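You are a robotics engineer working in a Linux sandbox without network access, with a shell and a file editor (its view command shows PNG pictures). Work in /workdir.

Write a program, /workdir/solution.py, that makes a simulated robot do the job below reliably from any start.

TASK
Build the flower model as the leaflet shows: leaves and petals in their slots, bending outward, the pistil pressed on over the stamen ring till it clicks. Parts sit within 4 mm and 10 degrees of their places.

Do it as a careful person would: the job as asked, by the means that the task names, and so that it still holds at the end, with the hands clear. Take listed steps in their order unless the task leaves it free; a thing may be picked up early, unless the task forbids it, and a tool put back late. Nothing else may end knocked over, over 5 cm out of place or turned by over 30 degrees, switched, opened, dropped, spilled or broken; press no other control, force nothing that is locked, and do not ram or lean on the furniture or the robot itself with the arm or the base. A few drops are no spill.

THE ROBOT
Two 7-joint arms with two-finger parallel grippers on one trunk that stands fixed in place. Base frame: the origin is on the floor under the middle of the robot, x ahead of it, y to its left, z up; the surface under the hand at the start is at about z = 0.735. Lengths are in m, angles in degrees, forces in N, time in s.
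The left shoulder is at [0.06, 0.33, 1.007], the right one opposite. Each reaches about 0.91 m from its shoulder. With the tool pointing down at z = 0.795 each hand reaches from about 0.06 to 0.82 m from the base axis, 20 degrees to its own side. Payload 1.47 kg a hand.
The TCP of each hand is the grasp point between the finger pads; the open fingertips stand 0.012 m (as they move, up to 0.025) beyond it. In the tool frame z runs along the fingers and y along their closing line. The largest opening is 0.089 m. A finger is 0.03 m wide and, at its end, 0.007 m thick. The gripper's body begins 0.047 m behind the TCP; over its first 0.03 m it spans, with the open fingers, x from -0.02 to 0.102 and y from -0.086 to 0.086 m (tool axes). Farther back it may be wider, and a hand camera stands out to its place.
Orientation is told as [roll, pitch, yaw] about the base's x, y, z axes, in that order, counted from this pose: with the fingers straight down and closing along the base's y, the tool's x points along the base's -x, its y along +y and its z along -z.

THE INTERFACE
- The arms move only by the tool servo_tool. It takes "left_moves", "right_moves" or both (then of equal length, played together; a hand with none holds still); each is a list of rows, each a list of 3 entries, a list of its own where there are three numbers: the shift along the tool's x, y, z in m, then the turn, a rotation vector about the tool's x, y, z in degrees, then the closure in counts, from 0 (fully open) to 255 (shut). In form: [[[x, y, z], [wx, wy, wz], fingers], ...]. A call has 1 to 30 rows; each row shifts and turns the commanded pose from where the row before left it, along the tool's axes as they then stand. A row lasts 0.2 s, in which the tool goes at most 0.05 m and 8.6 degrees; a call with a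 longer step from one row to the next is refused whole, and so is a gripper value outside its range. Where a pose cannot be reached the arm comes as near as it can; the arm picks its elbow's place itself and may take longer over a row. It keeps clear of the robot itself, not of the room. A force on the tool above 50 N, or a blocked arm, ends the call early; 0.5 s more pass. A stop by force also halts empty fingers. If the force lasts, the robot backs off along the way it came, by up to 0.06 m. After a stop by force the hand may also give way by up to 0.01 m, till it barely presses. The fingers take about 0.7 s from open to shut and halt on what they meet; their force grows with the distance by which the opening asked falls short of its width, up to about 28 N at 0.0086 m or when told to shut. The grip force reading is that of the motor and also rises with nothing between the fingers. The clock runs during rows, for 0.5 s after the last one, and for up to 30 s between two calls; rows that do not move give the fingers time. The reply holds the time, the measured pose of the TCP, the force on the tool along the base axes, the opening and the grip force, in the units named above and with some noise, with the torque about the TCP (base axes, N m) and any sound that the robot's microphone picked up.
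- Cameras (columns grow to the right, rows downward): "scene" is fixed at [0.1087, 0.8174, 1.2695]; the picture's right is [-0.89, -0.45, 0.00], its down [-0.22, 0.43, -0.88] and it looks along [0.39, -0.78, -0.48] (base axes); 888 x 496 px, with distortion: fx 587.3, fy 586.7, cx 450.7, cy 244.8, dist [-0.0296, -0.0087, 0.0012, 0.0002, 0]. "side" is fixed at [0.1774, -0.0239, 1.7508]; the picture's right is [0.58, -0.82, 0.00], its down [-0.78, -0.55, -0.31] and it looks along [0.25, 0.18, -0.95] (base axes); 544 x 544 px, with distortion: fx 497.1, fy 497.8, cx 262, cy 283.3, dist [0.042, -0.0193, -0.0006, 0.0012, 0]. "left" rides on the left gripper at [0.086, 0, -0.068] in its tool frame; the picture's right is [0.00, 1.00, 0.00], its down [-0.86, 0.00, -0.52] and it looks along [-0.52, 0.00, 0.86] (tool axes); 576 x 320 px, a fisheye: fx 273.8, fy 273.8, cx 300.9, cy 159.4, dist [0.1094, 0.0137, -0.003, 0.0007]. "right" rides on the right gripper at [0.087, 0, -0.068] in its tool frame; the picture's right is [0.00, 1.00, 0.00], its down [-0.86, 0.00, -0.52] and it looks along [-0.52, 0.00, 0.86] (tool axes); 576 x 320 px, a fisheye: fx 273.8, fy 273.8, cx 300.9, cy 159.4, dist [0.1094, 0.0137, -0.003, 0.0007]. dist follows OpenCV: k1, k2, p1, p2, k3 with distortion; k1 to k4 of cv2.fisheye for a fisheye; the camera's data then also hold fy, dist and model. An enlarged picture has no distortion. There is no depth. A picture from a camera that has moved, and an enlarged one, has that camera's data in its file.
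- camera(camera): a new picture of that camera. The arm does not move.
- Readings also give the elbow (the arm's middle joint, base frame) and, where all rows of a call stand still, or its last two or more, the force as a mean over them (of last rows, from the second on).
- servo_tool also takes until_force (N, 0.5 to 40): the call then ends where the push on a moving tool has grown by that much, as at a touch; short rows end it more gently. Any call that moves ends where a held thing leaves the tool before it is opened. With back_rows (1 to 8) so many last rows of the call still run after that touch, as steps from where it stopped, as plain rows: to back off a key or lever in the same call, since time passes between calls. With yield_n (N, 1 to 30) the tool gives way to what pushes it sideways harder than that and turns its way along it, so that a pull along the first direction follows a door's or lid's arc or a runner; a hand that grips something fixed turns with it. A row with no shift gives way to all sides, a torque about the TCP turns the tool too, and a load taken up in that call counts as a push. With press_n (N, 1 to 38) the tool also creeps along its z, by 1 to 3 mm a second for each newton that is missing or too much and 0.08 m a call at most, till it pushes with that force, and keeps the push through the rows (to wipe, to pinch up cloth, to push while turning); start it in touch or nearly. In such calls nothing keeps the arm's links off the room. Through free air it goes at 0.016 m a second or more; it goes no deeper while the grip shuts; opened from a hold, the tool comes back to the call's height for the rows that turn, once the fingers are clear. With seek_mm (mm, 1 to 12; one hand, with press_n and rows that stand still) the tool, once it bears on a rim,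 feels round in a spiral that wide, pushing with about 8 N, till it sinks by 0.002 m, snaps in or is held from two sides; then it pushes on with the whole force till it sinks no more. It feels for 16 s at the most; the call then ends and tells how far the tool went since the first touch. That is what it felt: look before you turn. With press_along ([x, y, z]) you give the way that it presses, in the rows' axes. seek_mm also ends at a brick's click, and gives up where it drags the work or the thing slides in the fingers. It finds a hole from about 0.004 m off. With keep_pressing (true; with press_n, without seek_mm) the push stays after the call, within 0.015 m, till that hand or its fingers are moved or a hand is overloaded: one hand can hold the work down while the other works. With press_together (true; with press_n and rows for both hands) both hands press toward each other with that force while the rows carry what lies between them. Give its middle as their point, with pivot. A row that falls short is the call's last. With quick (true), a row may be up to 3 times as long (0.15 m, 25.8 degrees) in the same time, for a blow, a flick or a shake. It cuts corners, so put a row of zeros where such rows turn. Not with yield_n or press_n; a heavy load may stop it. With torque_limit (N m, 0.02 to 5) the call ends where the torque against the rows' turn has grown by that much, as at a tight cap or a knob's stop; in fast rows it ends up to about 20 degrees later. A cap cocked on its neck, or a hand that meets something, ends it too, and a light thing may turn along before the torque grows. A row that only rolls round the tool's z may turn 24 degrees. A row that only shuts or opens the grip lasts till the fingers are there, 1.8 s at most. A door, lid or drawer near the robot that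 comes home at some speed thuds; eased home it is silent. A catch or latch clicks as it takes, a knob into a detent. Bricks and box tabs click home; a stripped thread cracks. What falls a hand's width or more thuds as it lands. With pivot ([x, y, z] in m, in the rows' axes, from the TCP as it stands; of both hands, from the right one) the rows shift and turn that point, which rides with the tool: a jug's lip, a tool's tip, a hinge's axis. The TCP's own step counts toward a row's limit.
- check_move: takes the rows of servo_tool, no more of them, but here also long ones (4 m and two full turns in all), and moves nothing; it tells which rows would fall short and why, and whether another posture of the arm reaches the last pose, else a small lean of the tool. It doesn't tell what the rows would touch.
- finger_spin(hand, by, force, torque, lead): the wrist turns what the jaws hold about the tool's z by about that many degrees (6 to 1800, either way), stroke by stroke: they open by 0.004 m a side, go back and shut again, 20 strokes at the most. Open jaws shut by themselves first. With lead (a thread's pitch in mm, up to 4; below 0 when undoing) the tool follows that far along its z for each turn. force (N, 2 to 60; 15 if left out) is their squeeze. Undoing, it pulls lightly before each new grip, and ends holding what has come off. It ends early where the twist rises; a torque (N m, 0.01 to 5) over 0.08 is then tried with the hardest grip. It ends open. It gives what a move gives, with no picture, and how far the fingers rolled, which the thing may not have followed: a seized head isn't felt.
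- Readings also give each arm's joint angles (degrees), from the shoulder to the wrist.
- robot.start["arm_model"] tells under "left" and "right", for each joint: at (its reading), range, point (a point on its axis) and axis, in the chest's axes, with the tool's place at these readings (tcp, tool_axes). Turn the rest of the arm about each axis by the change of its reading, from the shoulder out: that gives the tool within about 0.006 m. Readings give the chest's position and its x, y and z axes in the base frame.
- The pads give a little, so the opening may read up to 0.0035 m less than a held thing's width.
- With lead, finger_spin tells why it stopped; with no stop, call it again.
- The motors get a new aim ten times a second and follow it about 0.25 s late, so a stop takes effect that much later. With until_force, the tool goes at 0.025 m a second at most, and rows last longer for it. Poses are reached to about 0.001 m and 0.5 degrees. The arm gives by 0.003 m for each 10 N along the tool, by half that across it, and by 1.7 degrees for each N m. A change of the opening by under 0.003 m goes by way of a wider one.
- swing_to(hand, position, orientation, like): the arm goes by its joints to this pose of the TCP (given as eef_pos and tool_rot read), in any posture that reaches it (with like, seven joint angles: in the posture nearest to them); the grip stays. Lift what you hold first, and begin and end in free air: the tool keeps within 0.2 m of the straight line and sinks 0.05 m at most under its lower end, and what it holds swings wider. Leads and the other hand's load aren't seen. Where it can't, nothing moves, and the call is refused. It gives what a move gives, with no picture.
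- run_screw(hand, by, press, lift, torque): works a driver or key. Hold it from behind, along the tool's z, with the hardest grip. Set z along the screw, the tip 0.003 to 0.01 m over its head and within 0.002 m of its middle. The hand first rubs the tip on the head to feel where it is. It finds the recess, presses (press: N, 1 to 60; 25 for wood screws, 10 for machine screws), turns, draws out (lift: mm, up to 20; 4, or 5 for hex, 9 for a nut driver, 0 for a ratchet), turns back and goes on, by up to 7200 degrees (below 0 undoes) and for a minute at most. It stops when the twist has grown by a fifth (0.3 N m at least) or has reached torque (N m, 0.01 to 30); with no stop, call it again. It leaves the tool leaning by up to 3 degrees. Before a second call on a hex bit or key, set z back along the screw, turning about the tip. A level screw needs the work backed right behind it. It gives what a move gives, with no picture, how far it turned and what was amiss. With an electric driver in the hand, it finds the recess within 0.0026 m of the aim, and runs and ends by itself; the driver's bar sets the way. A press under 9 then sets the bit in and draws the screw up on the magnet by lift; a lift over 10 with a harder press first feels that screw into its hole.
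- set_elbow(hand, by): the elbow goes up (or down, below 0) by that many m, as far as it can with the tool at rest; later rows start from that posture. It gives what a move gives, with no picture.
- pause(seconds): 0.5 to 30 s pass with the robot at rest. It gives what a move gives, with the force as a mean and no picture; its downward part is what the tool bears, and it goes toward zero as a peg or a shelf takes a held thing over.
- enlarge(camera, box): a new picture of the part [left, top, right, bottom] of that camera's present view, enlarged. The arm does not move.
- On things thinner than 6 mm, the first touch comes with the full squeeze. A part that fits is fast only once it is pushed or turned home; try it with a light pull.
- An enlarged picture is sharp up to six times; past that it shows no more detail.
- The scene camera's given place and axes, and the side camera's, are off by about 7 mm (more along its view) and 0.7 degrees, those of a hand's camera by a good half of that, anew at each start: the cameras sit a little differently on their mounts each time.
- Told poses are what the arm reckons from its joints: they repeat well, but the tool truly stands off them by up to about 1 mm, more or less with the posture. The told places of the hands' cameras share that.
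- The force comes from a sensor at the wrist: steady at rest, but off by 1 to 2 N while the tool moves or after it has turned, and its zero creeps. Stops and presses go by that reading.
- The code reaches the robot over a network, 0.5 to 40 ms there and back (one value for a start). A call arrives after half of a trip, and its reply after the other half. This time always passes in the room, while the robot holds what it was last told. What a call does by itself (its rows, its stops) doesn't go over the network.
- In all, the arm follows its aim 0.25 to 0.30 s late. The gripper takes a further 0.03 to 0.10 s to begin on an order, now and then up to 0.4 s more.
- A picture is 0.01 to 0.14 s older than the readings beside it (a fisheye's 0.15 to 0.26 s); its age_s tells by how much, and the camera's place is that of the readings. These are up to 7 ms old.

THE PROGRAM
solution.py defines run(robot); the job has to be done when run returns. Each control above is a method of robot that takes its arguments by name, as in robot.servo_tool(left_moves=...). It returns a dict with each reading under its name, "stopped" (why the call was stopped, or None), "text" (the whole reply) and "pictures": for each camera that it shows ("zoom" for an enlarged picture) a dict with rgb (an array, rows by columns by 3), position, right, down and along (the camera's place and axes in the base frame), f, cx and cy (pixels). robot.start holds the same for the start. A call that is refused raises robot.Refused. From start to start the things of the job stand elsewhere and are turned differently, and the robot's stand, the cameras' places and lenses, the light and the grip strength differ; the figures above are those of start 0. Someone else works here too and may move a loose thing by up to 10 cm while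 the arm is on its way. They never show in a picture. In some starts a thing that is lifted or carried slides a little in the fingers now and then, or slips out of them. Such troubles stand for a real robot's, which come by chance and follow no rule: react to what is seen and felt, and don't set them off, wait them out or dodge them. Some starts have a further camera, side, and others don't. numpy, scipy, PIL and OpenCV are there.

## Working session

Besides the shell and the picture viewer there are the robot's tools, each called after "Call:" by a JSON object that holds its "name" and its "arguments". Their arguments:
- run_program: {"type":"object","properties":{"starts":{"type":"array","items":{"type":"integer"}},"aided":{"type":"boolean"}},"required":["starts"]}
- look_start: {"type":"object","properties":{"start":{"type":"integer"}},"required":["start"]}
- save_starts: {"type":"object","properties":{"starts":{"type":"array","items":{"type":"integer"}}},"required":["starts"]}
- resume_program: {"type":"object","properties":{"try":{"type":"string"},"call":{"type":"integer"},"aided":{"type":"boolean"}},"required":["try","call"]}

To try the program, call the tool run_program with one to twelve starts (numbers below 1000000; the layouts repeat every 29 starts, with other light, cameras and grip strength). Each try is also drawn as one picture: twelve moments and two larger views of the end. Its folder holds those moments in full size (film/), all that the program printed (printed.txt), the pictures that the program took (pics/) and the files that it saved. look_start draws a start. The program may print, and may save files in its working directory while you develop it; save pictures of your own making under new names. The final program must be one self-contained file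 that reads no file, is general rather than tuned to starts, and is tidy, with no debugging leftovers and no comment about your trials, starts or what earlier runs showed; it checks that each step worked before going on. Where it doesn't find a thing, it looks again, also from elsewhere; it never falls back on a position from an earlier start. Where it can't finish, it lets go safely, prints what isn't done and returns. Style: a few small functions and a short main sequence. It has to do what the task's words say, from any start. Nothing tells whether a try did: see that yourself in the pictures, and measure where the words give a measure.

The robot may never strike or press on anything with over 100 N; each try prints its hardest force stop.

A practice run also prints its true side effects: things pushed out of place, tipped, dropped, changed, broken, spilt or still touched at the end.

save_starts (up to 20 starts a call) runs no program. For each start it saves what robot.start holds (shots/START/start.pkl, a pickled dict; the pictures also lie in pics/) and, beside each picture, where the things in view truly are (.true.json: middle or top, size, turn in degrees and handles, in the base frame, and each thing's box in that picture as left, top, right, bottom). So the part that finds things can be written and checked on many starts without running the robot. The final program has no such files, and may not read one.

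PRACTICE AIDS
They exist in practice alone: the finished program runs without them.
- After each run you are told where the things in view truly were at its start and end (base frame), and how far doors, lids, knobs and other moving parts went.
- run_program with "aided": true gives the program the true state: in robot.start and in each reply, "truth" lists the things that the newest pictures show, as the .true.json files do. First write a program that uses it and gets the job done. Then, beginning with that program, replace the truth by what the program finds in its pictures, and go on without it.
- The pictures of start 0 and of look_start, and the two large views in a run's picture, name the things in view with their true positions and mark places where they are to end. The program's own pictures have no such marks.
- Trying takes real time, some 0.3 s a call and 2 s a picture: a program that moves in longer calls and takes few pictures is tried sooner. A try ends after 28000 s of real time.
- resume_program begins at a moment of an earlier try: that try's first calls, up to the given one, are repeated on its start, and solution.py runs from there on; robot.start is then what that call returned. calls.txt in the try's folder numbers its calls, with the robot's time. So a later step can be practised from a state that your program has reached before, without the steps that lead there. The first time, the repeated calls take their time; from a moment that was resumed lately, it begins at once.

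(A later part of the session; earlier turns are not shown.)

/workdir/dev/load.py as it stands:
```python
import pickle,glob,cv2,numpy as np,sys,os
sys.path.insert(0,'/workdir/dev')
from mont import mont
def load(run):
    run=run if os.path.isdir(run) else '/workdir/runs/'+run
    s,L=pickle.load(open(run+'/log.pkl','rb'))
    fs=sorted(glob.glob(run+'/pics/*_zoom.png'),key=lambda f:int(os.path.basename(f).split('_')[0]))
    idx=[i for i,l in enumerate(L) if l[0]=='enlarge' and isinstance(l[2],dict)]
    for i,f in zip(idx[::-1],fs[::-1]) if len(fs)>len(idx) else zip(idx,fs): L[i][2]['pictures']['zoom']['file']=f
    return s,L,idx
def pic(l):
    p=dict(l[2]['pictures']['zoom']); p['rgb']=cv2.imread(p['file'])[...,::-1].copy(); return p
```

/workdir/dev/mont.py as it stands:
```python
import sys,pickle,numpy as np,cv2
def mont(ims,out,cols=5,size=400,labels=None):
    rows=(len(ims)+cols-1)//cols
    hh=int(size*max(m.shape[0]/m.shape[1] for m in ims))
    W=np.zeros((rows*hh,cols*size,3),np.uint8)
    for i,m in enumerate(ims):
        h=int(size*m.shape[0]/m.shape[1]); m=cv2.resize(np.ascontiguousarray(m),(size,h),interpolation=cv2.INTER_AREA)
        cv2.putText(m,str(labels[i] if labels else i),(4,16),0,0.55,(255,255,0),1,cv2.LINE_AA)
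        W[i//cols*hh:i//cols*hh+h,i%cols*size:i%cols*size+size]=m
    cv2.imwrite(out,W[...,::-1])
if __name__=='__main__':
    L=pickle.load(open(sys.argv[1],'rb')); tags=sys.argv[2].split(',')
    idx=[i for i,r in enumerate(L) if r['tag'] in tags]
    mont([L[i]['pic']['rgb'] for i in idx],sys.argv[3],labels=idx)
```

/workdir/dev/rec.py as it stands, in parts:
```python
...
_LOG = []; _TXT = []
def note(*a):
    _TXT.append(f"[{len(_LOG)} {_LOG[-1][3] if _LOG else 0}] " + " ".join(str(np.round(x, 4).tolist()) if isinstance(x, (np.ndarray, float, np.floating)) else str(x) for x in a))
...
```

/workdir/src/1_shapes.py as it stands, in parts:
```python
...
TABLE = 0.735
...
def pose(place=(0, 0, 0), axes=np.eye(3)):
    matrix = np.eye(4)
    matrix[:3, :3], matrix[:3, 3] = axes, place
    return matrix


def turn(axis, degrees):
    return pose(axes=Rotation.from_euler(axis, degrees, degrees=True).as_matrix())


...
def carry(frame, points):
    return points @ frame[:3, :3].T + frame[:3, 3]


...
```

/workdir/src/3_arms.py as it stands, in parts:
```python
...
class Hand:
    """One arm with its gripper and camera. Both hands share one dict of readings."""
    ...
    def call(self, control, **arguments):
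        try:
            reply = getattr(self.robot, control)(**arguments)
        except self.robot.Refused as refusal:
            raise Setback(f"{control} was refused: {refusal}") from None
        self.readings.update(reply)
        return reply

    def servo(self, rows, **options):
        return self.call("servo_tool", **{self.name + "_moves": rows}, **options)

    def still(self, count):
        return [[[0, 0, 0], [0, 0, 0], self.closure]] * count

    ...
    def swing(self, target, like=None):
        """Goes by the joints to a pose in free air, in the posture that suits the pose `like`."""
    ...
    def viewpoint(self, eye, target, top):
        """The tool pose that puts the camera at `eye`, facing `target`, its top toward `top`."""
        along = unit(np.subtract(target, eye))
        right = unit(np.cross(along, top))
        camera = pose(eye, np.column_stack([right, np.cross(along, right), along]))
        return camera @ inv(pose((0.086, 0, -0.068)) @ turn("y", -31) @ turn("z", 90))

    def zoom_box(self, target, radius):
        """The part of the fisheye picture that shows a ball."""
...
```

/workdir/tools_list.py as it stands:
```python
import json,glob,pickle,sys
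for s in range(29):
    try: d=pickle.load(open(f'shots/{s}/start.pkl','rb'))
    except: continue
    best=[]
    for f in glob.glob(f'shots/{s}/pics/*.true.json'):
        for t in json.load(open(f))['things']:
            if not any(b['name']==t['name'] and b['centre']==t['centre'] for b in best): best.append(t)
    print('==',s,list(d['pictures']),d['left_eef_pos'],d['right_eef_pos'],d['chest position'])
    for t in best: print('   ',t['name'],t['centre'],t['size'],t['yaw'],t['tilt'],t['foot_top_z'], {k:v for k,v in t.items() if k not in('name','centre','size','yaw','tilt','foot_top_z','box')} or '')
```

View /workdir/pics/m.png

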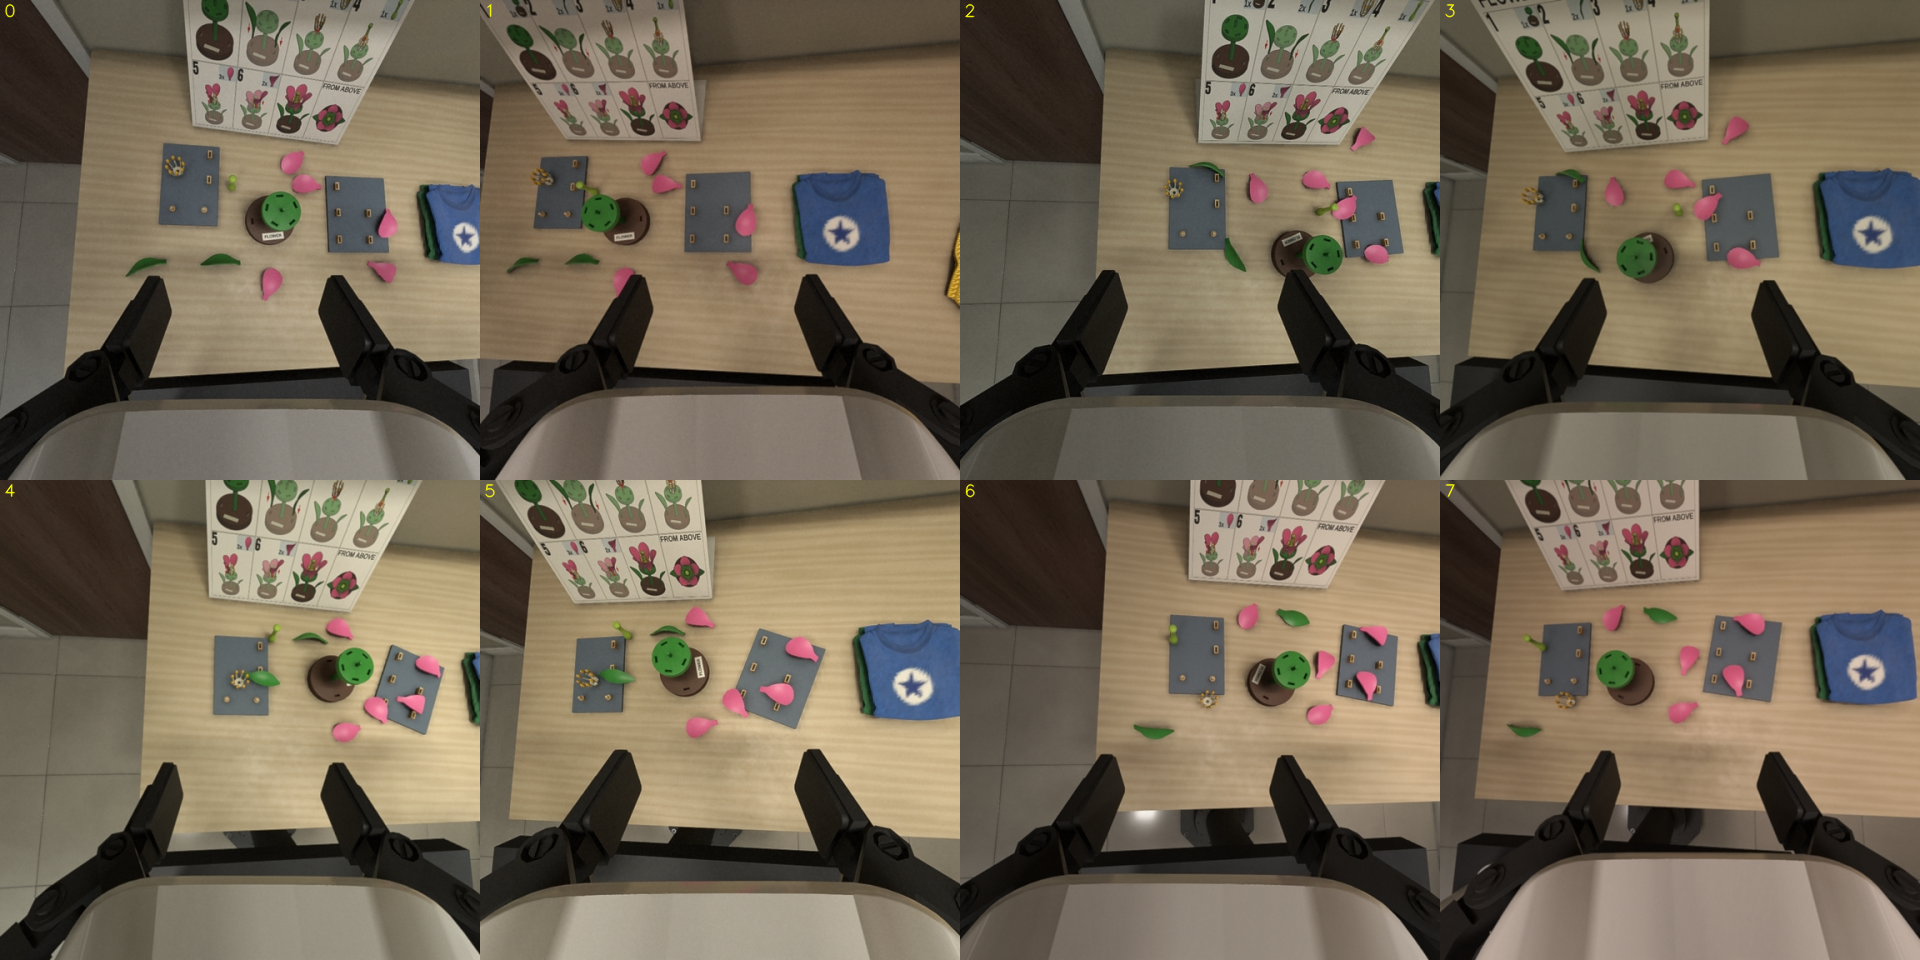

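View /workdir/pics/m2.png

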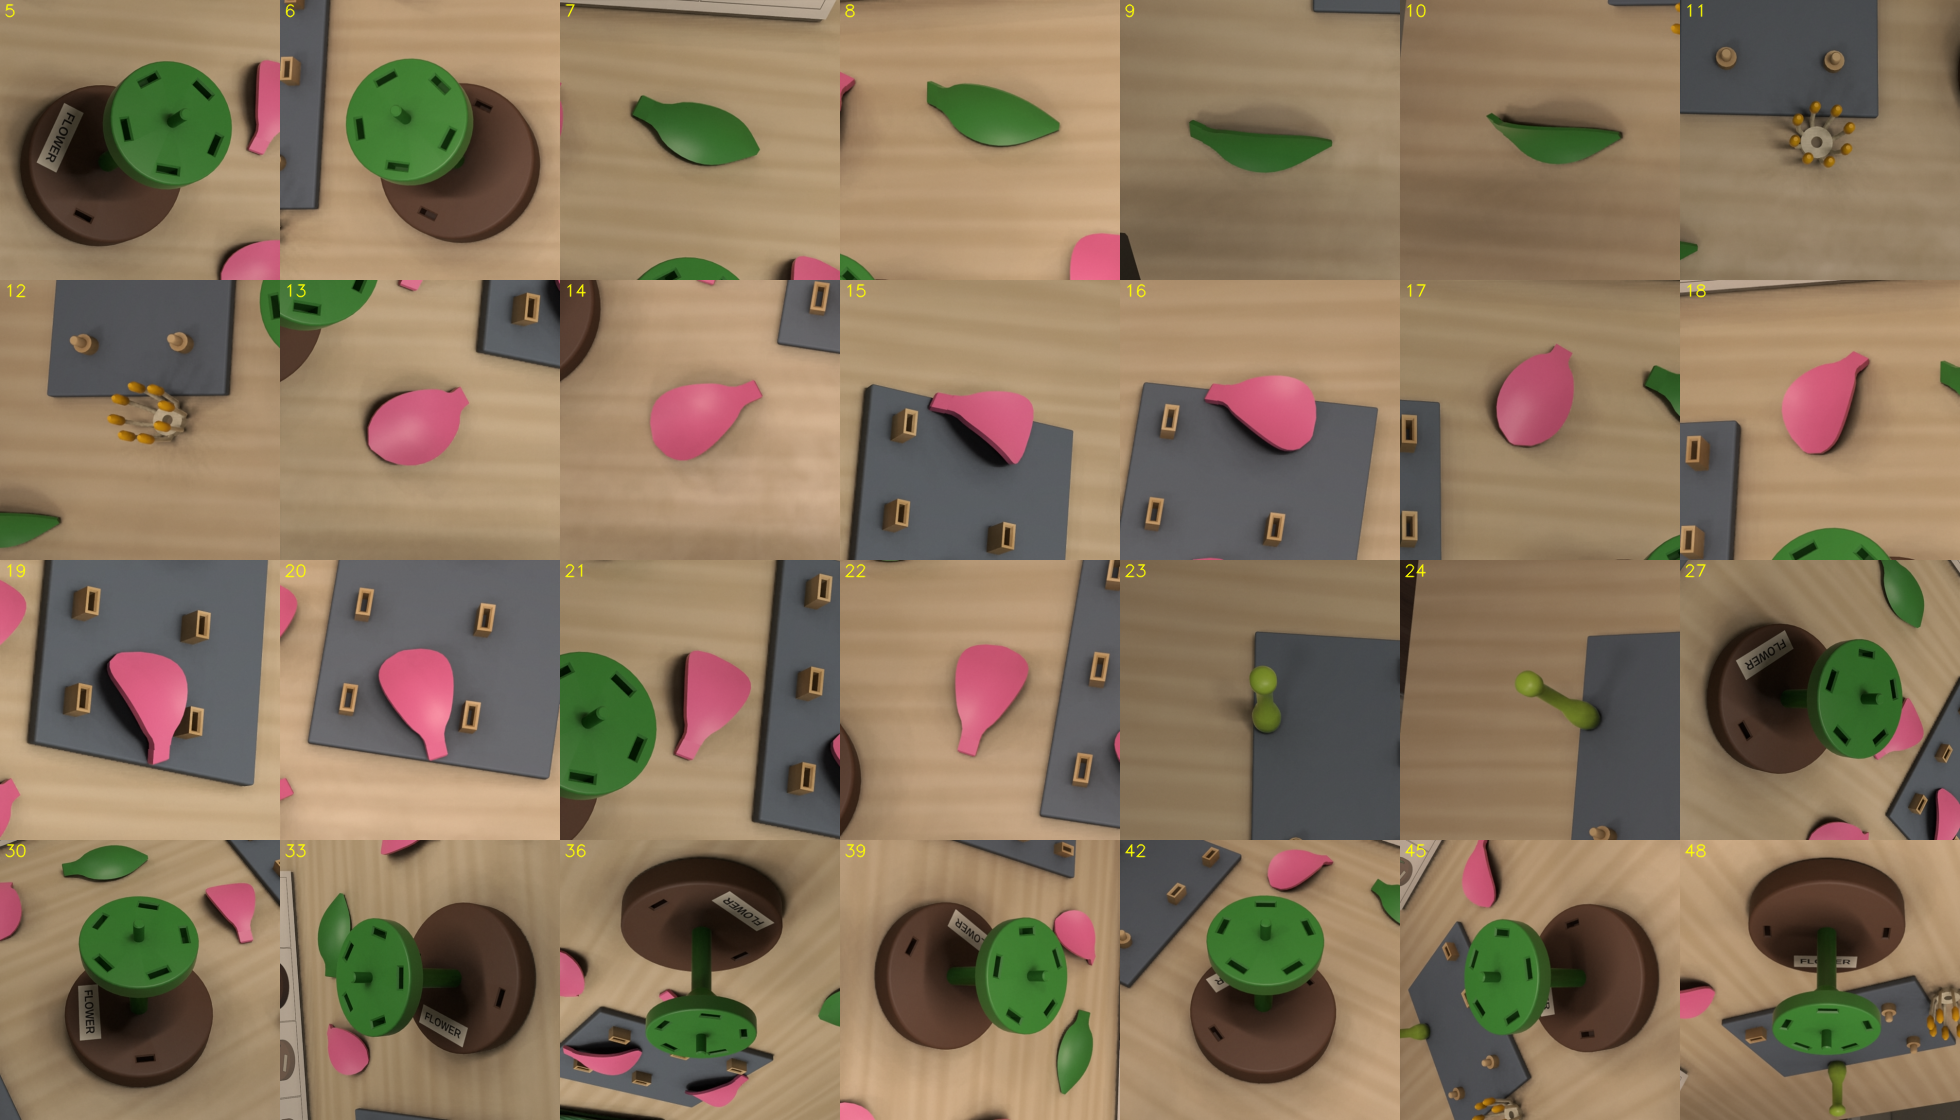

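```bash
cd /workdir; cat > dev/t_survey.py <<'EOF'


def run(robot):
    rd=dict(robot.start); H=[Hand(robot,n,rd) for n in('left','right')]
    def snap(h,box,tag):
        h.call('enlarge',camera=h.name,box=box); _LOG[-1][1]['tag']=tag
    for h in sorted(H,key=lambda h:abs(h.pose[1,3])):
        T=h.viewpoint((.45,.22*h.side,1.35),(.46,.17*h.side,TABLE),(1,0,0)); h.swing(T)
    h.servo(h.still(1))
    for h in H:
        for y in (.26,-.26): snap(h,h.zoom_box(np.array([.6,y,TABLE]),.33),'tile')
        for y in (.33,0,-.33):
            for x in (.45,.75): snap(h,h.zoom_box(np.array([x,y,TABLE]),.21),'small')
        snap(h,[170,170,430,320],'fingers')
    for t in robot.start['truth']+rd['truth']:
        if t['name']=='flower stand': S=np.array(t['centre'])
    for h in H: snap(h,h.zoom_box(S,.11),'top')
    for h in H:
        az=np.arctan2(*(h.shoulder-S)[1::-1])
        for da,el,top in ((-25,55,90),(25,55,-90)):
            a=az+np.radians(da); d=np.array([np.cos(a),np.sin(a),0]); eye=S+.33*(d*np.cos(np.radians(el))+[0,0,np.sin(np.radians(el))])
            T=h.viewpoint(eye,S,carry(turn('z',top),-d))
            try: h.swing(T)
            except Setback as e: note(e); continue
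            h.servo(h.still(1)); snap(h,h.zoom_box(S,.11),'cal')
        T=h.viewpoint((.40,.5*h.side,1.13),S+[0,0,.08],(0,0,-1)); h.swing(T); h.servo(h.still(1)); snap(h,h.zoom_box(S,.11),'obs')
EOF
cat src/1_shapes.py src/2_vision.py src/3_arms.py dev/t_survey.py dev/rec.py > solution.py
```

```text
(no output)
```

Call:
{"name": "run_program", "arguments": {"starts": [203,204,207,208,209,210,211,212,213,214,215,216], "aided": true}}

```text
start 203: the program ran to its end; ended at 40 s after 41 calls; force stops 0; side effects: none; picture: runs/009_start203/film.png
truly, at the start (base frame, m): flower stand middle [0.572, 0.096, 0.802], turned -83.0 degrees; green leaf middle [0.456, 0.226, 0.74], turned 153.0 degrees; green leaf middle [0.445, 0.41, 0.74], turned 172.0 degrees; stamen ring middle [0.698, 0.34, 0.764], turned 150.0 degrees; pink petal middle [0.436, -0.225, 0.737], turned -120.0 degrees; pink petal middle [0.674, -0.015, 0.737], turned 87.0 degrees; pink petal middle [0.402, 0.097, 0.737], turned -19.0 degrees; pink petal middle [0.571, -0.24, 0.745], turned 163.0 degrees; pink petal middle [0.744, 0.022, 0.737], turned 136.0 degrees; pistil middle [0.662, 0.198, 0.768], turned 10.0 degrees; petal board middle [0.596, -0.161, 0.745], turned -90.0 degrees
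truly, at the end (base frame, m): flower stand middle [0.572, 0.096, 0.802], turned -83.0 degrees; green leaf middle [0.456, 0.226, 0.74], turned 153.0 degrees; green leaf middle [0.445, 0.41, 0.74], turned 172.0 degrees; stamen ring middle [0.698, 0.34, 0.764], turned 150.0 degrees; pink petal middle [0.436, -0.225, 0.737], turned -120.0 degrees; pink petal middle [0.674, -0.015, 0.737], turned 87.0 degrees; pink petal middle [0.402, 0.097, 0.737], turned -19.0 degrees; pink petal middle [0.571, -0.24, 0.745], turned 163.0 degrees; pink petal middle [0.744, 0.022, 0.737], turned 136.0 degrees; pistil middle [0.662, 0.198, 0.768], turned 10.0 degrees; folded blue t-shirt middle [0.576, -0.467, 0.766], turned -89.0 degrees; folded green t-shirt middle [0.578, -0.463, 0.745], turned -91.0 degrees; leaf board middle [0.666, 0.308, 0.747], turned -91.0 degrees

start 204: the program ran to its end; ended at 38 s after 41 calls; force stops 0; side effects: none; picture: runs/009_start204/film.png
truly, at the start (base frame, m): flower stand middle [0.47, -0.086, 0.802], turned 112.0 degrees; green leaf middle [0.697, 0.156, 0.744], turned 138.0 degrees; green leaf middle [0.469, 0.079, 0.744], turned -83.0 degrees; stamen ring middle [0.633, 0.242, 0.764], turned 82.0 degrees; pink petal middle [0.815, -0.313, 0.737], turned -43.0 degrees; pink petal middle [0.677, -0.163, 0.737], turned 76.0 degrees; pink petal middle [0.467, -0.331, 0.741], turned 76.0 degrees; pink petal middle [0.608, -0.243, 0.741], turned 142.0 degrees; pink petal middle [0.655, 0.019, 0.737], turned -166.0 degrees; pistil middle [0.591, -0.165, 0.768], turned -137.0 degrees; leaf board middle [0.595, 0.18, 0.747], turned -90.0 degrees; petal board middle [0.578, -0.321, 0.745], turned -86.0 degrees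; folded blue t-shirt middle [0.576, -0.617, 0.766], turned -89.0 degrees
truly, at the end (base frame, m): flower stand middle [0.47, -0.086, 0.802], turned 112.0 degrees; green leaf middle [0.697, 0.156, 0.744], turned 138.0 degrees; green leaf middle [0.469, 0.079, 0.744], turned -83.0 degrees; stamen ring middle [0.633, 0.242, 0.764], turned 82.0 degrees; pink petal middle [0.815, -0.313, 0.737], turned -43.0 degrees; pink petal middle [0.677, -0.163, 0.737], turned 76.0 degrees; pink petal middle [0.467, -0.331, 0.741], turned 76.0 degrees; pink petal middle [0.608, -0.243, 0.741], turned 142.0 degrees; pink petal middle [0.655, 0.019, 0.737], turned -166.0 degrees; pistil middle [0.591, -0.165, 0.768], turned -137.0 degrees; petal board middle [0.578, -0.321, 0.745], turned -86.0 degrees; folded blue t-shirt middle [0.576, -0.617, 0.766], turned -89.0 degrees

start 207: the program ran to its end; ended at 38 s after 41 calls; force stops 0; side effects: none; picture: runs/009_start207/film.png
truly, at the start (base frame, m): flower stand middle [0.696, -0.061, 0.802], turned 88.0 degrees; green leaf middle [0.742, -0.212, 0.74], turned 107.0 degrees; green leaf middle [0.682, 0.087, 0.745], turned 76.0 degrees; stamen ring middle [0.491, 0.068, 0.756], turned 132.0 degrees; pink petal middle [0.836, -0.375, 0.737], turned -83.0 degrees; pink petal middle [0.461, -0.102, 0.737], turned -134.0 degrees; pink petal middle [0.645, -0.237, 0.741], turned -144.0 degrees; pink petal middle [0.661, -0.466, 0.737], turned -163.0 degrees; pink petal middle [0.573, -0.174, 0.737], turned 68.0 degrees; pistil middle [0.536, -0.006, 0.768], turned -59.0 degrees; petal board middle [0.645, -0.352, 0.745], turned -89.0 degrees; leaf board middle [0.634, 0.147, 0.747], turned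 -73.0 degrees
truly, at the end (base frame, m): flower stand middle [0.696, -0.061, 0.802], turned 88.0 degrees; green leaf middle [0.742, -0.212, 0.74], turned 107.0 degrees; green leaf middle [0.682, 0.087, 0.745], turned 76.0 degrees; stamen ring middle [0.491, 0.068, 0.756], turned 132.0 degrees; pink petal middle [0.836, -0.375, 0.737], turned -83.0 degrees; pink petal middle [0.461, -0.102, 0.737], turned -134.0 degrees; pink petal middle [0.645, -0.237, 0.741], turned -144.0 degrees; pink petal middle [0.661, -0.466, 0.737], turned -163.0 degrees; pink petal middle [0.573, -0.174, 0.737], turned 68.0 degrees; pistil middle [0.536, -0.006, 0.768], turned -59.0 degrees; petal board middle [0.645, -0.352, 0.745], turned -89.0 degrees

start 208: the program ran to its end; ended at 39 s after 41 calls; force stops 0; side effects: none; picture: runs/009_start208/film.png
truly, at the start (base frame, m): flower stand middle [0.681, 0.038, 0.802], turned 174.0 degrees; green leaf middle [0.55, -0.068, 0.74], turned -44.0 degrees; green leaf middle [0.716, 0.288, 0.741], turned 1.0 degrees; stamen ring middle [0.795, 0.187, 0.756], turned -68.0 degrees; pink petal middle [0.519, 0.138, 0.737], turned 137.0 degrees; pink petal middle [0.522, -0.274, 0.737], turned 102.0 degrees; pink petal middle [0.542, -0.153, 0.741], turned 139.0 degrees; pink petal middle [0.672, -0.299, 0.741], turned -94.0 degrees; pink petal middle [0.795, -0.075, 0.737], turned 163.0 degrees; pistil middle [0.648, 0.37, 0.768], turned 7.0 degrees; leaf board middle [0.637, 0.283, 0.747], turned -90.0 degrees; petal board middle [0.645, -0.2, 0.745], turned -90.0 degrees
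truly, at the end (base frame, m): flower stand middle [0.681, 0.038, 0.802], turned 174.0 degrees; green leaf middle [0.55, -0.068, 0.74], turned -44.0 degrees; green leaf middle [0.716, 0.288, 0.741], turned 1.0 degrees; stamen ring middle [0.795, 0.187, 0.756], turned -68.0 degrees; pink petal middle [0.519, 0.138, 0.737], turned 137.0 degrees; pink petal middle [0.522, -0.274, 0.737], turned 102.0 degrees; pink petal middle [0.542, -0.153, 0.741], turned 139.0 degrees; pink petal middle [0.672, -0.299, 0.741], turned -94.0 degrees; pink petal middle [0.795, -0.075, 0.737], turned 163.0 degrees; pistil middle [0.648, 0.37, 0.768], turned 7.0 degrees; folded blue t-shirt middle [0.626, -0.517, 0.766], turned -89.0 degrees; folded green t-shirt middle [0.629, -0.513, 0.745], turned -91.0 degrees; leaf board middle [0.637, 0.283, 0.747], turned -90.0 degrees

start 209: the program ran to its end; ended at 40 s after 41 calls; force stops 0; side effects: none; picture: runs/009_start209/film.png
truly, at the start (base frame, m): flower stand middle [0.671, 0.027, 0.802], turned -90.0 degrees; green leaf middle [0.496, 0.082, 0.74], turned -109.0 degrees; green leaf middle [0.575, 0.241, 0.74], turned 86.0 degrees; stamen ring middle [0.678, 0.371, 0.764], turned -52.0 degrees; pink petal middle [0.38, 0.166, 0.737], turned 62.0 degrees; pink petal middle [0.506, -0.224, 0.741], turned -133.0 degrees; pink petal middle [0.62, 0.139, 0.737], turned -51.0 degrees; pink petal middle [0.661, -0.225, 0.741], turned 121.0 degrees; pink petal middle [0.547, -0.113, 0.745], turned 23.0 degrees; pistil middle [0.509, 0.015, 0.768], turned -22.0 degrees; leaf board middle [0.604, 0.342, 0.747], turned -99.0 degrees; petal board middle [0.595, -0.15, 0.745], turned -90.0 degrees
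truly, at the end (base frame, m): flower stand middle [0.671, 0.027, 0.802], turned -90.0 degrees; green leaf middle [0.496, 0.082, 0.74], turned -109.0 degrees; green leaf middle [0.575, 0.241, 0.74], turned 86.0 degrees; stamen ring middle [0.678, 0.371, 0.764], turned -52.0 degrees; pink petal middle [0.38, 0.166, 0.737], turned 62.0 degrees; pink petal middle [0.506, -0.224, 0.741], turned -133.0 degrees; pink petal middle [0.62, 0.139, 0.737], turned -51.0 degrees; pink petal middle [0.661, -0.225, 0.741], turned 121.0 degrees; pink petal middle [0.547, -0.113, 0.745], turned 23.0 degrees; pistil middle [0.509, 0.015, 0.768], turned -22.0 degrees; folded blue t-shirt middle [0.575, -0.467, 0.766], turned -89.0 degrees; folded green t-shirt middle [0.578, -0.463, 0.745], turned -91.0 degrees; leaf board middle [0.604, 0.342, 0.747], turned -99.0 degrees

start 210: the program ran to its end; ended at 39 s after 41 calls; force stops 0; side effects: none; picture: runs/009_start210/film.png
truly, at the start (base frame, m): flower stand middle [0.542, 0.096, 0.802], turned -112.0 degrees; green leaf middle [0.689, 0.194, 0.74], turned 60.0 degrees; green leaf middle [0.562, 0.483, 0.74], turned 51.0 degrees; stamen ring middle [0.57, 0.357, 0.764], turned 104.0 degrees; pink petal middle [0.506, -0.093, 0.746], turned 104.0 degrees; pink petal middle [0.514, -0.185, 0.746], turned 124.0 degrees; pink petal middle [0.502, -0.012, 0.737], turned 56.0 degrees; pink petal middle [0.613, -0.045, 0.737], turned -19.0 degrees; pink petal middle [0.692, -0.083, 0.739], turned -99.0 degrees; pistil middle [0.478, 0.217, 0.768], turned -138.0 degrees; petal board middle [0.588, -0.164, 0.745], turned -91.0 degrees; folded blue t-shirt middle [0.575, -0.467, 0.766], turned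 -89.0 degrees; folded green t-shirt middle [0.578, -0.463, 0.745], turned -91.0 degrees
truly, at the end (base frame, m): flower stand middle [0.542, 0.096, 0.802], turned -112.0 degrees; green leaf middle [0.689, 0.194, 0.74], turned 60.0 degrees; green leaf middle [0.562, 0.483, 0.74], turned 51.0 degrees; stamen ring middle [0.57, 0.357, 0.764], turned 104.0 degrees; pink petal middle [0.506, -0.093, 0.746], turned 104.0 degrees; pink petal middle [0.514, -0.185, 0.746], turned 124.0 degrees; pink petal middle [0.502, -0.012, 0.737], turned 56.0 degrees; pink petal middle [0.613, -0.045, 0.737], turned -19.0 degrees; pink petal middle [0.692, -0.083, 0.739], turned -99.0 degrees; pistil middle [0.478, 0.217, 0.768], turned -138.0 degrees; folded blue t-shirt middle [0.575, -0.467, 0.766], turned -89.0 degrees; leaf board middle [0.591, 0.327, 0.747], turned -90.0 degrees; folded green t-shirt middle [0.578, -0.463, 0.745], turned -91.0 degrees

start 211: the program ran to its end; ended at 39 s after 41 calls; force stops 0; side effects: none; picture: runs/009_start211/film.png
truly, at the start (base frame, m): flower stand middle [0.444, 0.005, 0.802], turned 90.0 degrees; green leaf middle [0.463, -0.12, 0.74], turned 119.0 degrees; green leaf middle [0.701, 0.247, 0.74], turned -108.0 degrees; stamen ring middle [0.676, 0.054, 0.756], turned -46.0 degrees; pink petal middle [0.602, 0.04, 0.737], turned -12.0 degrees; pink petal middle [0.62, -0.174, 0.737], turned -160.0 degrees; pink petal middle [0.679, -0.097, 0.737], turned -59.0 degrees; pink petal middle [0.691, -0.393, 0.741], turned -74.0 degrees; pink petal middle [0.752, -0.171, 0.737], turned -153.0 degrees; pistil middle [0.755, -0.032, 0.768], turned -85.0 degrees; petal board middle [0.609, -0.322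, 0.745], turned -89.0 degrees; leaf board middle [0.6, 0.185, 0.747], turned -86.0 degrees
truly, at the end (base frame, m): flower stand middle [0.444, 0.005, 0.802], turned 90.0 degrees; green leaf middle [0.463, -0.12, 0.74], turned 119.0 degrees; green leaf middle [0.701, 0.247, 0.74], turned -108.0 degrees; stamen ring middle [0.676, 0.054, 0.756], turned -46.0 degrees; pink petal middle [0.602, 0.04, 0.737], turned -12.0 degrees; pink petal middle [0.62, -0.174, 0.737], turned -160.0 degrees; pink petal middle [0.679, -0.097, 0.737], turned -59.0 degrees; pink petal middle [0.691, -0.393, 0.741], turned -74.0 degrees; pink petal middle [0.752, -0.171, 0.737], turned -153.0 degrees; pistil middle [0.755, -0.032, 0.768], turned -85.0 degrees; petal board middle [0.609, -0.322, 0.745], turned -89.0 degrees

start 212: the program ran to its end; ended at 40 s after 41 calls; force stops 0; side effects: none; picture: runs/009_start212/film.png
truly, at the start (base frame, m): flower stand middle [0.667, 0.113, 0.802], turned 64.0 degrees; green leaf middle [0.529, 0.255, 0.74], turned -53.0 degrees; green leaf middle [0.696, 0.245, 0.74], turned -176.0 degrees; stamen ring middle [0.624, 0.381, 0.764], turned -100.0 degrees; pink petal middle [0.856, -0.02, 0.737], turned 37.0 degrees; pink petal middle [0.542, -0.161, 0.745], turned 170.0 degrees; pink petal middle [0.507, 0.097, 0.737], turned -138.0 degrees; pink petal middle [0.393, 0.004, 0.737], turned 138.0 degrees; pink petal middle [0.634, -0.184, 0.741], turned 147.0 degrees; pistil middle [0.602, 0.237, 0.768], turned 10.0 degrees; petal board middle [0.587, -0.098, 0.745], turned -86.0 degrees; folded blue t-shirt middle [0.575, -0.417, 0.766], turned -89.0 degrees; leaf board middle [0.588, 0.407,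 0.747], turned -81.0 degrees; folded green t-shirt middle [0.578, -0.413, 0.745], turned -91.0 degrees
truly, at the end (base frame, m): flower stand middle [0.667, 0.113, 0.802], turned 64.0 degrees; green leaf middle [0.529, 0.255, 0.74], turned -53.0 degrees; green leaf middle [0.696, 0.245, 0.74], turned -176.0 degrees; stamen ring middle [0.624, 0.381, 0.764], turned -100.0 degrees; pink petal middle [0.856, -0.02, 0.737], turned 37.0 degrees; pink petal middle [0.542, -0.161, 0.745], turned 170.0 degrees; pink petal middle [0.507, 0.097, 0.737], turned -138.0 degrees; pink petal middle [0.393, 0.004, 0.737], turned 138.0 degrees; pink petal middle [0.634, -0.184, 0.741], turned 147.0 degrees; pistil middle [0.602, 0.237, 0.768], turned 10.0 degrees; folded blue t-shirt middle [0.575, -0.417, 0.766], turned -89.0 degrees; leaf board middle [0.588, 0.407, 0.747], turned -81.0 degrees; folded green t-shirt middle [0.578, -0.413, 0.745], turned -91.0 degrees

start 213: the program ran to its end; ended at 38 s after 41 calls; force stops 0; side effects: none; picture: runs/009_start213/film.png
truly, at the start (base frame, m): flower stand middle [0.627, -0.066, 0.802], turned -25.0 degrees; green leaf middle [0.795, 0.063, 0.74], turned -2.0 degrees; green leaf middle [0.575, 0.233, 0.745], turned 177.0 degrees; stamen ring middle [0.779, 0.139, 0.756], turned 50.0 degrees; pink petal middle [0.679, -0.199, 0.737], turned 49.0 degrees; pink petal middle [0.757, -0.159, 0.737], turned 123.0 degrees; pink petal middle [0.692, -0.31, 0.745], turned 117.0 degrees; pink petal middle [0.555, -0.321, 0.741], turned 14.0 degrees; pink petal middle [0.743, -0.484, 0.737], turned -98.0 degrees; pistil middle [0.537, -0.212, 0.768], turned -147.0 degrees; petal board middle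 [0.645, -0.35, 0.745], turned -90.0 degrees; leaf board middle [0.633, 0.132, 0.747], turned -94.0 degrees; folded blue t-shirt middle [0.625, -0.667, 0.766], turned -89.0 degrees; folded green t-shirt middle [0.628, -0.663, 0.745], turned -91.0 degrees
truly, at the end (base frame, m): flower stand middle [0.627, -0.066, 0.802], turned -25.0 degrees; green leaf middle [0.795, 0.063, 0.74], turned -2.0 degrees; green leaf middle [0.575, 0.233, 0.745], turned 177.0 degrees; stamen ring middle [0.779, 0.139, 0.756], turned 50.0 degrees; pink petal middle [0.679, -0.199, 0.737], turned 49.0 degrees; pink petal middle [0.757, -0.159, 0.737], turned 123.0 degrees; pink petal middle [0.692, -0.31, 0.745], turned 117.0 degrees; pink petal middle [0.555, -0.321, 0.741], turned 14.0 degrees; pink petal middle [0.743, -0.484, 0.737], turned -98.0 degrees; pistil middle [0.537, -0.212, 0.768], turned -147.0 degrees; petal board middle [0.645, -0.35, 0.745], turned -90.0 degrees

start 214: the program ran to its end; ended at 39 s after 41 calls; force stops 0; side effects: none; picture: runs/009_start214/film.png
truly, at the start (base frame, m): flower stand middle [0.626, -0.079, 0.802], turned -91.0 degrees; green leaf middle [0.623, 0.036, 0.74], turned -160.0 degrees; green leaf middle [0.751, 0.213, 0.74], turned -31.0 degrees; stamen ring middle [0.448, 0.199, 0.756], turned 36.0 degrees; pink petal middle [0.63, -0.377, 0.743], turned 7.0 degrees; pink petal middle [0.594, -0.459, 0.737], turned -69.0 degrees; pink petal middle [0.697, -0.349, 0.741], turned -23.0 degrees; pink petal middle [0.617, -0.157, 0.749], turned 86.0 degrees; pink petal middle [0.514, -0.159, 0.737], turned 21.0 degrees; pistil middle [0.563, 0.035, 0.768], turned -19.0 degrees; leaf board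 middle [0.595, 0.18, 0.747], turned -90.0 degrees; petal board middle [0.595, -0.3, 0.745], turned -90.0 degrees
truly, at the end (base frame, m): flower stand middle [0.626, -0.079, 0.802], turned -91.0 degrees; green leaf middle [0.623, 0.036, 0.74], turned -160.0 degrees; green leaf middle [0.751, 0.213, 0.74], turned -31.0 degrees; stamen ring middle [0.448, 0.199, 0.756], turned 36.0 degrees; pink petal middle [0.63, -0.377, 0.743], turned 7.0 degrees; pink petal middle [0.594, -0.459, 0.737], turned -69.0 degrees; pink petal middle [0.697, -0.349, 0.741], turned -23.0 degrees; pink petal middle [0.617, -0.157, 0.749], turned 86.0 degrees; pink petal middle [0.514, -0.159, 0.737], turned 21.0 degrees; pistil middle [0.563, 0.035, 0.768], turned -19.0 degrees; petal board middle [0.595, -0.3, 0.745], turned -90.0 degrees; folded blue t-shirt middle [0.576, -0.617, 0.766], turned -89.0 degrees; folded green t-shirt middle [0.579, -0.613, 0.745], turned -91.0 degrees

start 215: the program ran to its end; ended at 40 s after 41 calls; force stops 0; side effects: none; picture: runs/009_start215/film.png
truly, at the start (base frame, m): flower stand middle [0.656, -0.03, 0.802], turned -82.0 degrees; green leaf middle [0.513, 0.225, 0.744], turned -171.0 degrees; green leaf middle [0.587, 0.171, 0.742], turned 92.0 degrees; stamen ring middle [0.563, 0.333, 0.756], turned 159.0 degrees; pink petal middle [0.707, -0.334, 0.745], turned -158.0 degrees; pink petal middle [0.644, -0.187, 0.745], turned 100.0 degrees; pink petal middle [0.763, 0.056, 0.737], turned -147.0 degrees; pink petal middle [0.721, -0.241, 0.745], turned 178.0 degrees; pink petal middle [0.48, -0.014, 0.737], turned -168.0 degrees; pistil middle [0.68, 0.092, 0.768], turned 14.0 degrees; petal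 board middle [0.662, -0.264, 0.745], turned -89.0 degrees; leaf board middle [0.645, 0.23, 0.747], turned -90.0 degrees
truly, at the end (base frame, m): flower stand middle [0.656, -0.03, 0.802], turned -82.0 degrees; green leaf middle [0.513, 0.225, 0.744], turned -171.0 degrees; green leaf middle [0.587, 0.171, 0.742], turned 92.0 degrees; stamen ring middle [0.563, 0.333, 0.756], turned 159.0 degrees; pink petal middle [0.707, -0.334, 0.745], turned -158.0 degrees; pink petal middle [0.644, -0.187, 0.745], turned 100.0 degrees; pink petal middle [0.763, 0.056, 0.737], turned -147.0 degrees; pink petal middle [0.721, -0.241, 0.745], turned 178.0 degrees; pink petal middle [0.48, -0.014, 0.737], turned -168.0 degrees; pistil middle [0.68, 0.092, 0.768], turned 14.0 degrees; folded blue t-shirt middle [0.626, -0.567, 0.766], turned -89.0 degrees; folded green t-shirt middle [0.629, -0.563, 0.745], turned -91.0 degrees

start 216: the program ran to its end; ended at 39 s after 41 calls; force stops 0; side effects: none; picture: runs/009_start216/film.png
truly, at the start (base frame, m): flower stand middle [0.568, -0.085, 0.802], turned 83.0 degrees; green leaf middle [0.764, 0.186, 0.74], turned 166.0 degrees; green leaf middle [0.625, 0.101, 0.745], turned 46.0 degrees; stamen ring middle [0.468, 0.109, 0.756], turned 147.0 degrees; pink petal middle [0.732, -0.049, 0.737], turned -101.0 degrees; pink petal middle [0.455, -0.383, 0.738], turned 77.0 degrees; pink petal middle [0.616, -0.311, 0.745], turned -144.0 degrees; pink petal middle [0.419, -0.075, 0.737], turned -50.0 degrees; pink petal middle [0.719, -0.121, 0.737], turned -150.0 degrees; pistil middle [0.497, 0.305, 0.768], turned -153.0 degrees; leaf board middle [0.6, 0.178, 0.747], turned -89.0 degrees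; petal board middle [0.579, -0.339, 0.745], turned -102.0 degrees
truly, at the end (base frame, m): flower stand middle [0.568, -0.085, 0.802], turned 83.0 degrees; green leaf middle [0.764, 0.186, 0.74], turned 166.0 degrees; green leaf middle [0.625, 0.101, 0.745], turned 46.0 degrees; stamen ring middle [0.468, 0.109, 0.756], turned 147.0 degrees; pink petal middle [0.732, -0.049, 0.737], turned -101.0 degrees; pink petal middle [0.455, -0.383, 0.738], turned 77.0 degrees; pink petal middle [0.616, -0.311, 0.745], turned -144.0 degrees; pink petal middle [0.419, -0.075, 0.737], turned -50.0 degrees; pink petal middle [0.719, -0.121, 0.737], turned -150.0 degrees; pistil middle [0.497, 0.305, 0.768], turned -153.0 degrees; petal board middle [0.579, -0.339, 0.745], turned -102.0 degrees; folded blue t-shirt middle [0.576, -0.617, 0.766], turned -89.0 degrees; folded green t-shirt middle [0.579, -0.613, 0.745], turned -91.0 degrees
```

```bash
cd /workdir; python3 tools_list.py | awk '/^==/{s=$2} /pistil|stamen/{ if ($0 !~ /\.0 0 \[/) print s, $0}' | cut -c1-110; python3 -c "
import sys; sys.path.insert(0,'dev')
from load import *
ims=[]
for k in (212,214):
    s,L,idx=load(f'009_start{k}'); ims+=[pic(L[i])['rgb'] for i in idx if L[i][1]['tag'] in('tile',)]; print([(pic(L[i])['f'],L[i][1]['box']) for i in idx if L[i][1]['tag'] in('tile','fingers')])
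for k in (212,214):
    s,L,idx=load(f'009_start{k}'); ims+=[pic(L[i])['rgb'] for i in idx if L[i][1]['tag'] in('fingers',)]
mont(ims,'pics/m.png',cols=4,size=480)
"
```

```text
15     pistil [0.575, 0.118, 0.746] [0.022, 0.022, 0.066] 17.0 92 [0.731, 0.76] 
18     pistil [0.696, 0.059, 0.745] [0.022, 0.022, 0.066] -161.0 92 [0.73, 0.76] 
22     stamen ring [0.524, 0.3, 0.754] [0.047, 0.047, 0.043] 21.0 77 [0.72, 0.789] 
22     pistil [0.581, 0.049, 0.745] [0.022, 0.022, 0.066] -16.0 92 [0.73, 0.76] 
26     stamen ring [0.745, 0.203, 0.754] [0.047, 0.047, 0.043] -89.0 77 [0.72, 0.789] 
28     pistil [0.447, 0.142, 0.745] [0.022, 0.022, 0.066] 73.0 92 [0.728, 0.762] 
[(497.8, [131, 0, 403, 241]), (516.3, [341, 0, 553, 230]), (529.7, [170, 170, 430, 320]), (512.2, [47, 0, 260, 231]), (496.3, [197, 0, 470, 241]), (529.7, [170, 170, 430, 320])]
[(495.8, [131, 0, 404, 242]), (513.1, [342, 0, 554, 231]), (529.7, [170, 170, 430, 320]), (514.4, [47, 0, 260, 230]), (496.3, [197, 0, 470, 241]), (529.7, [170, 170, 430, 320])]
```

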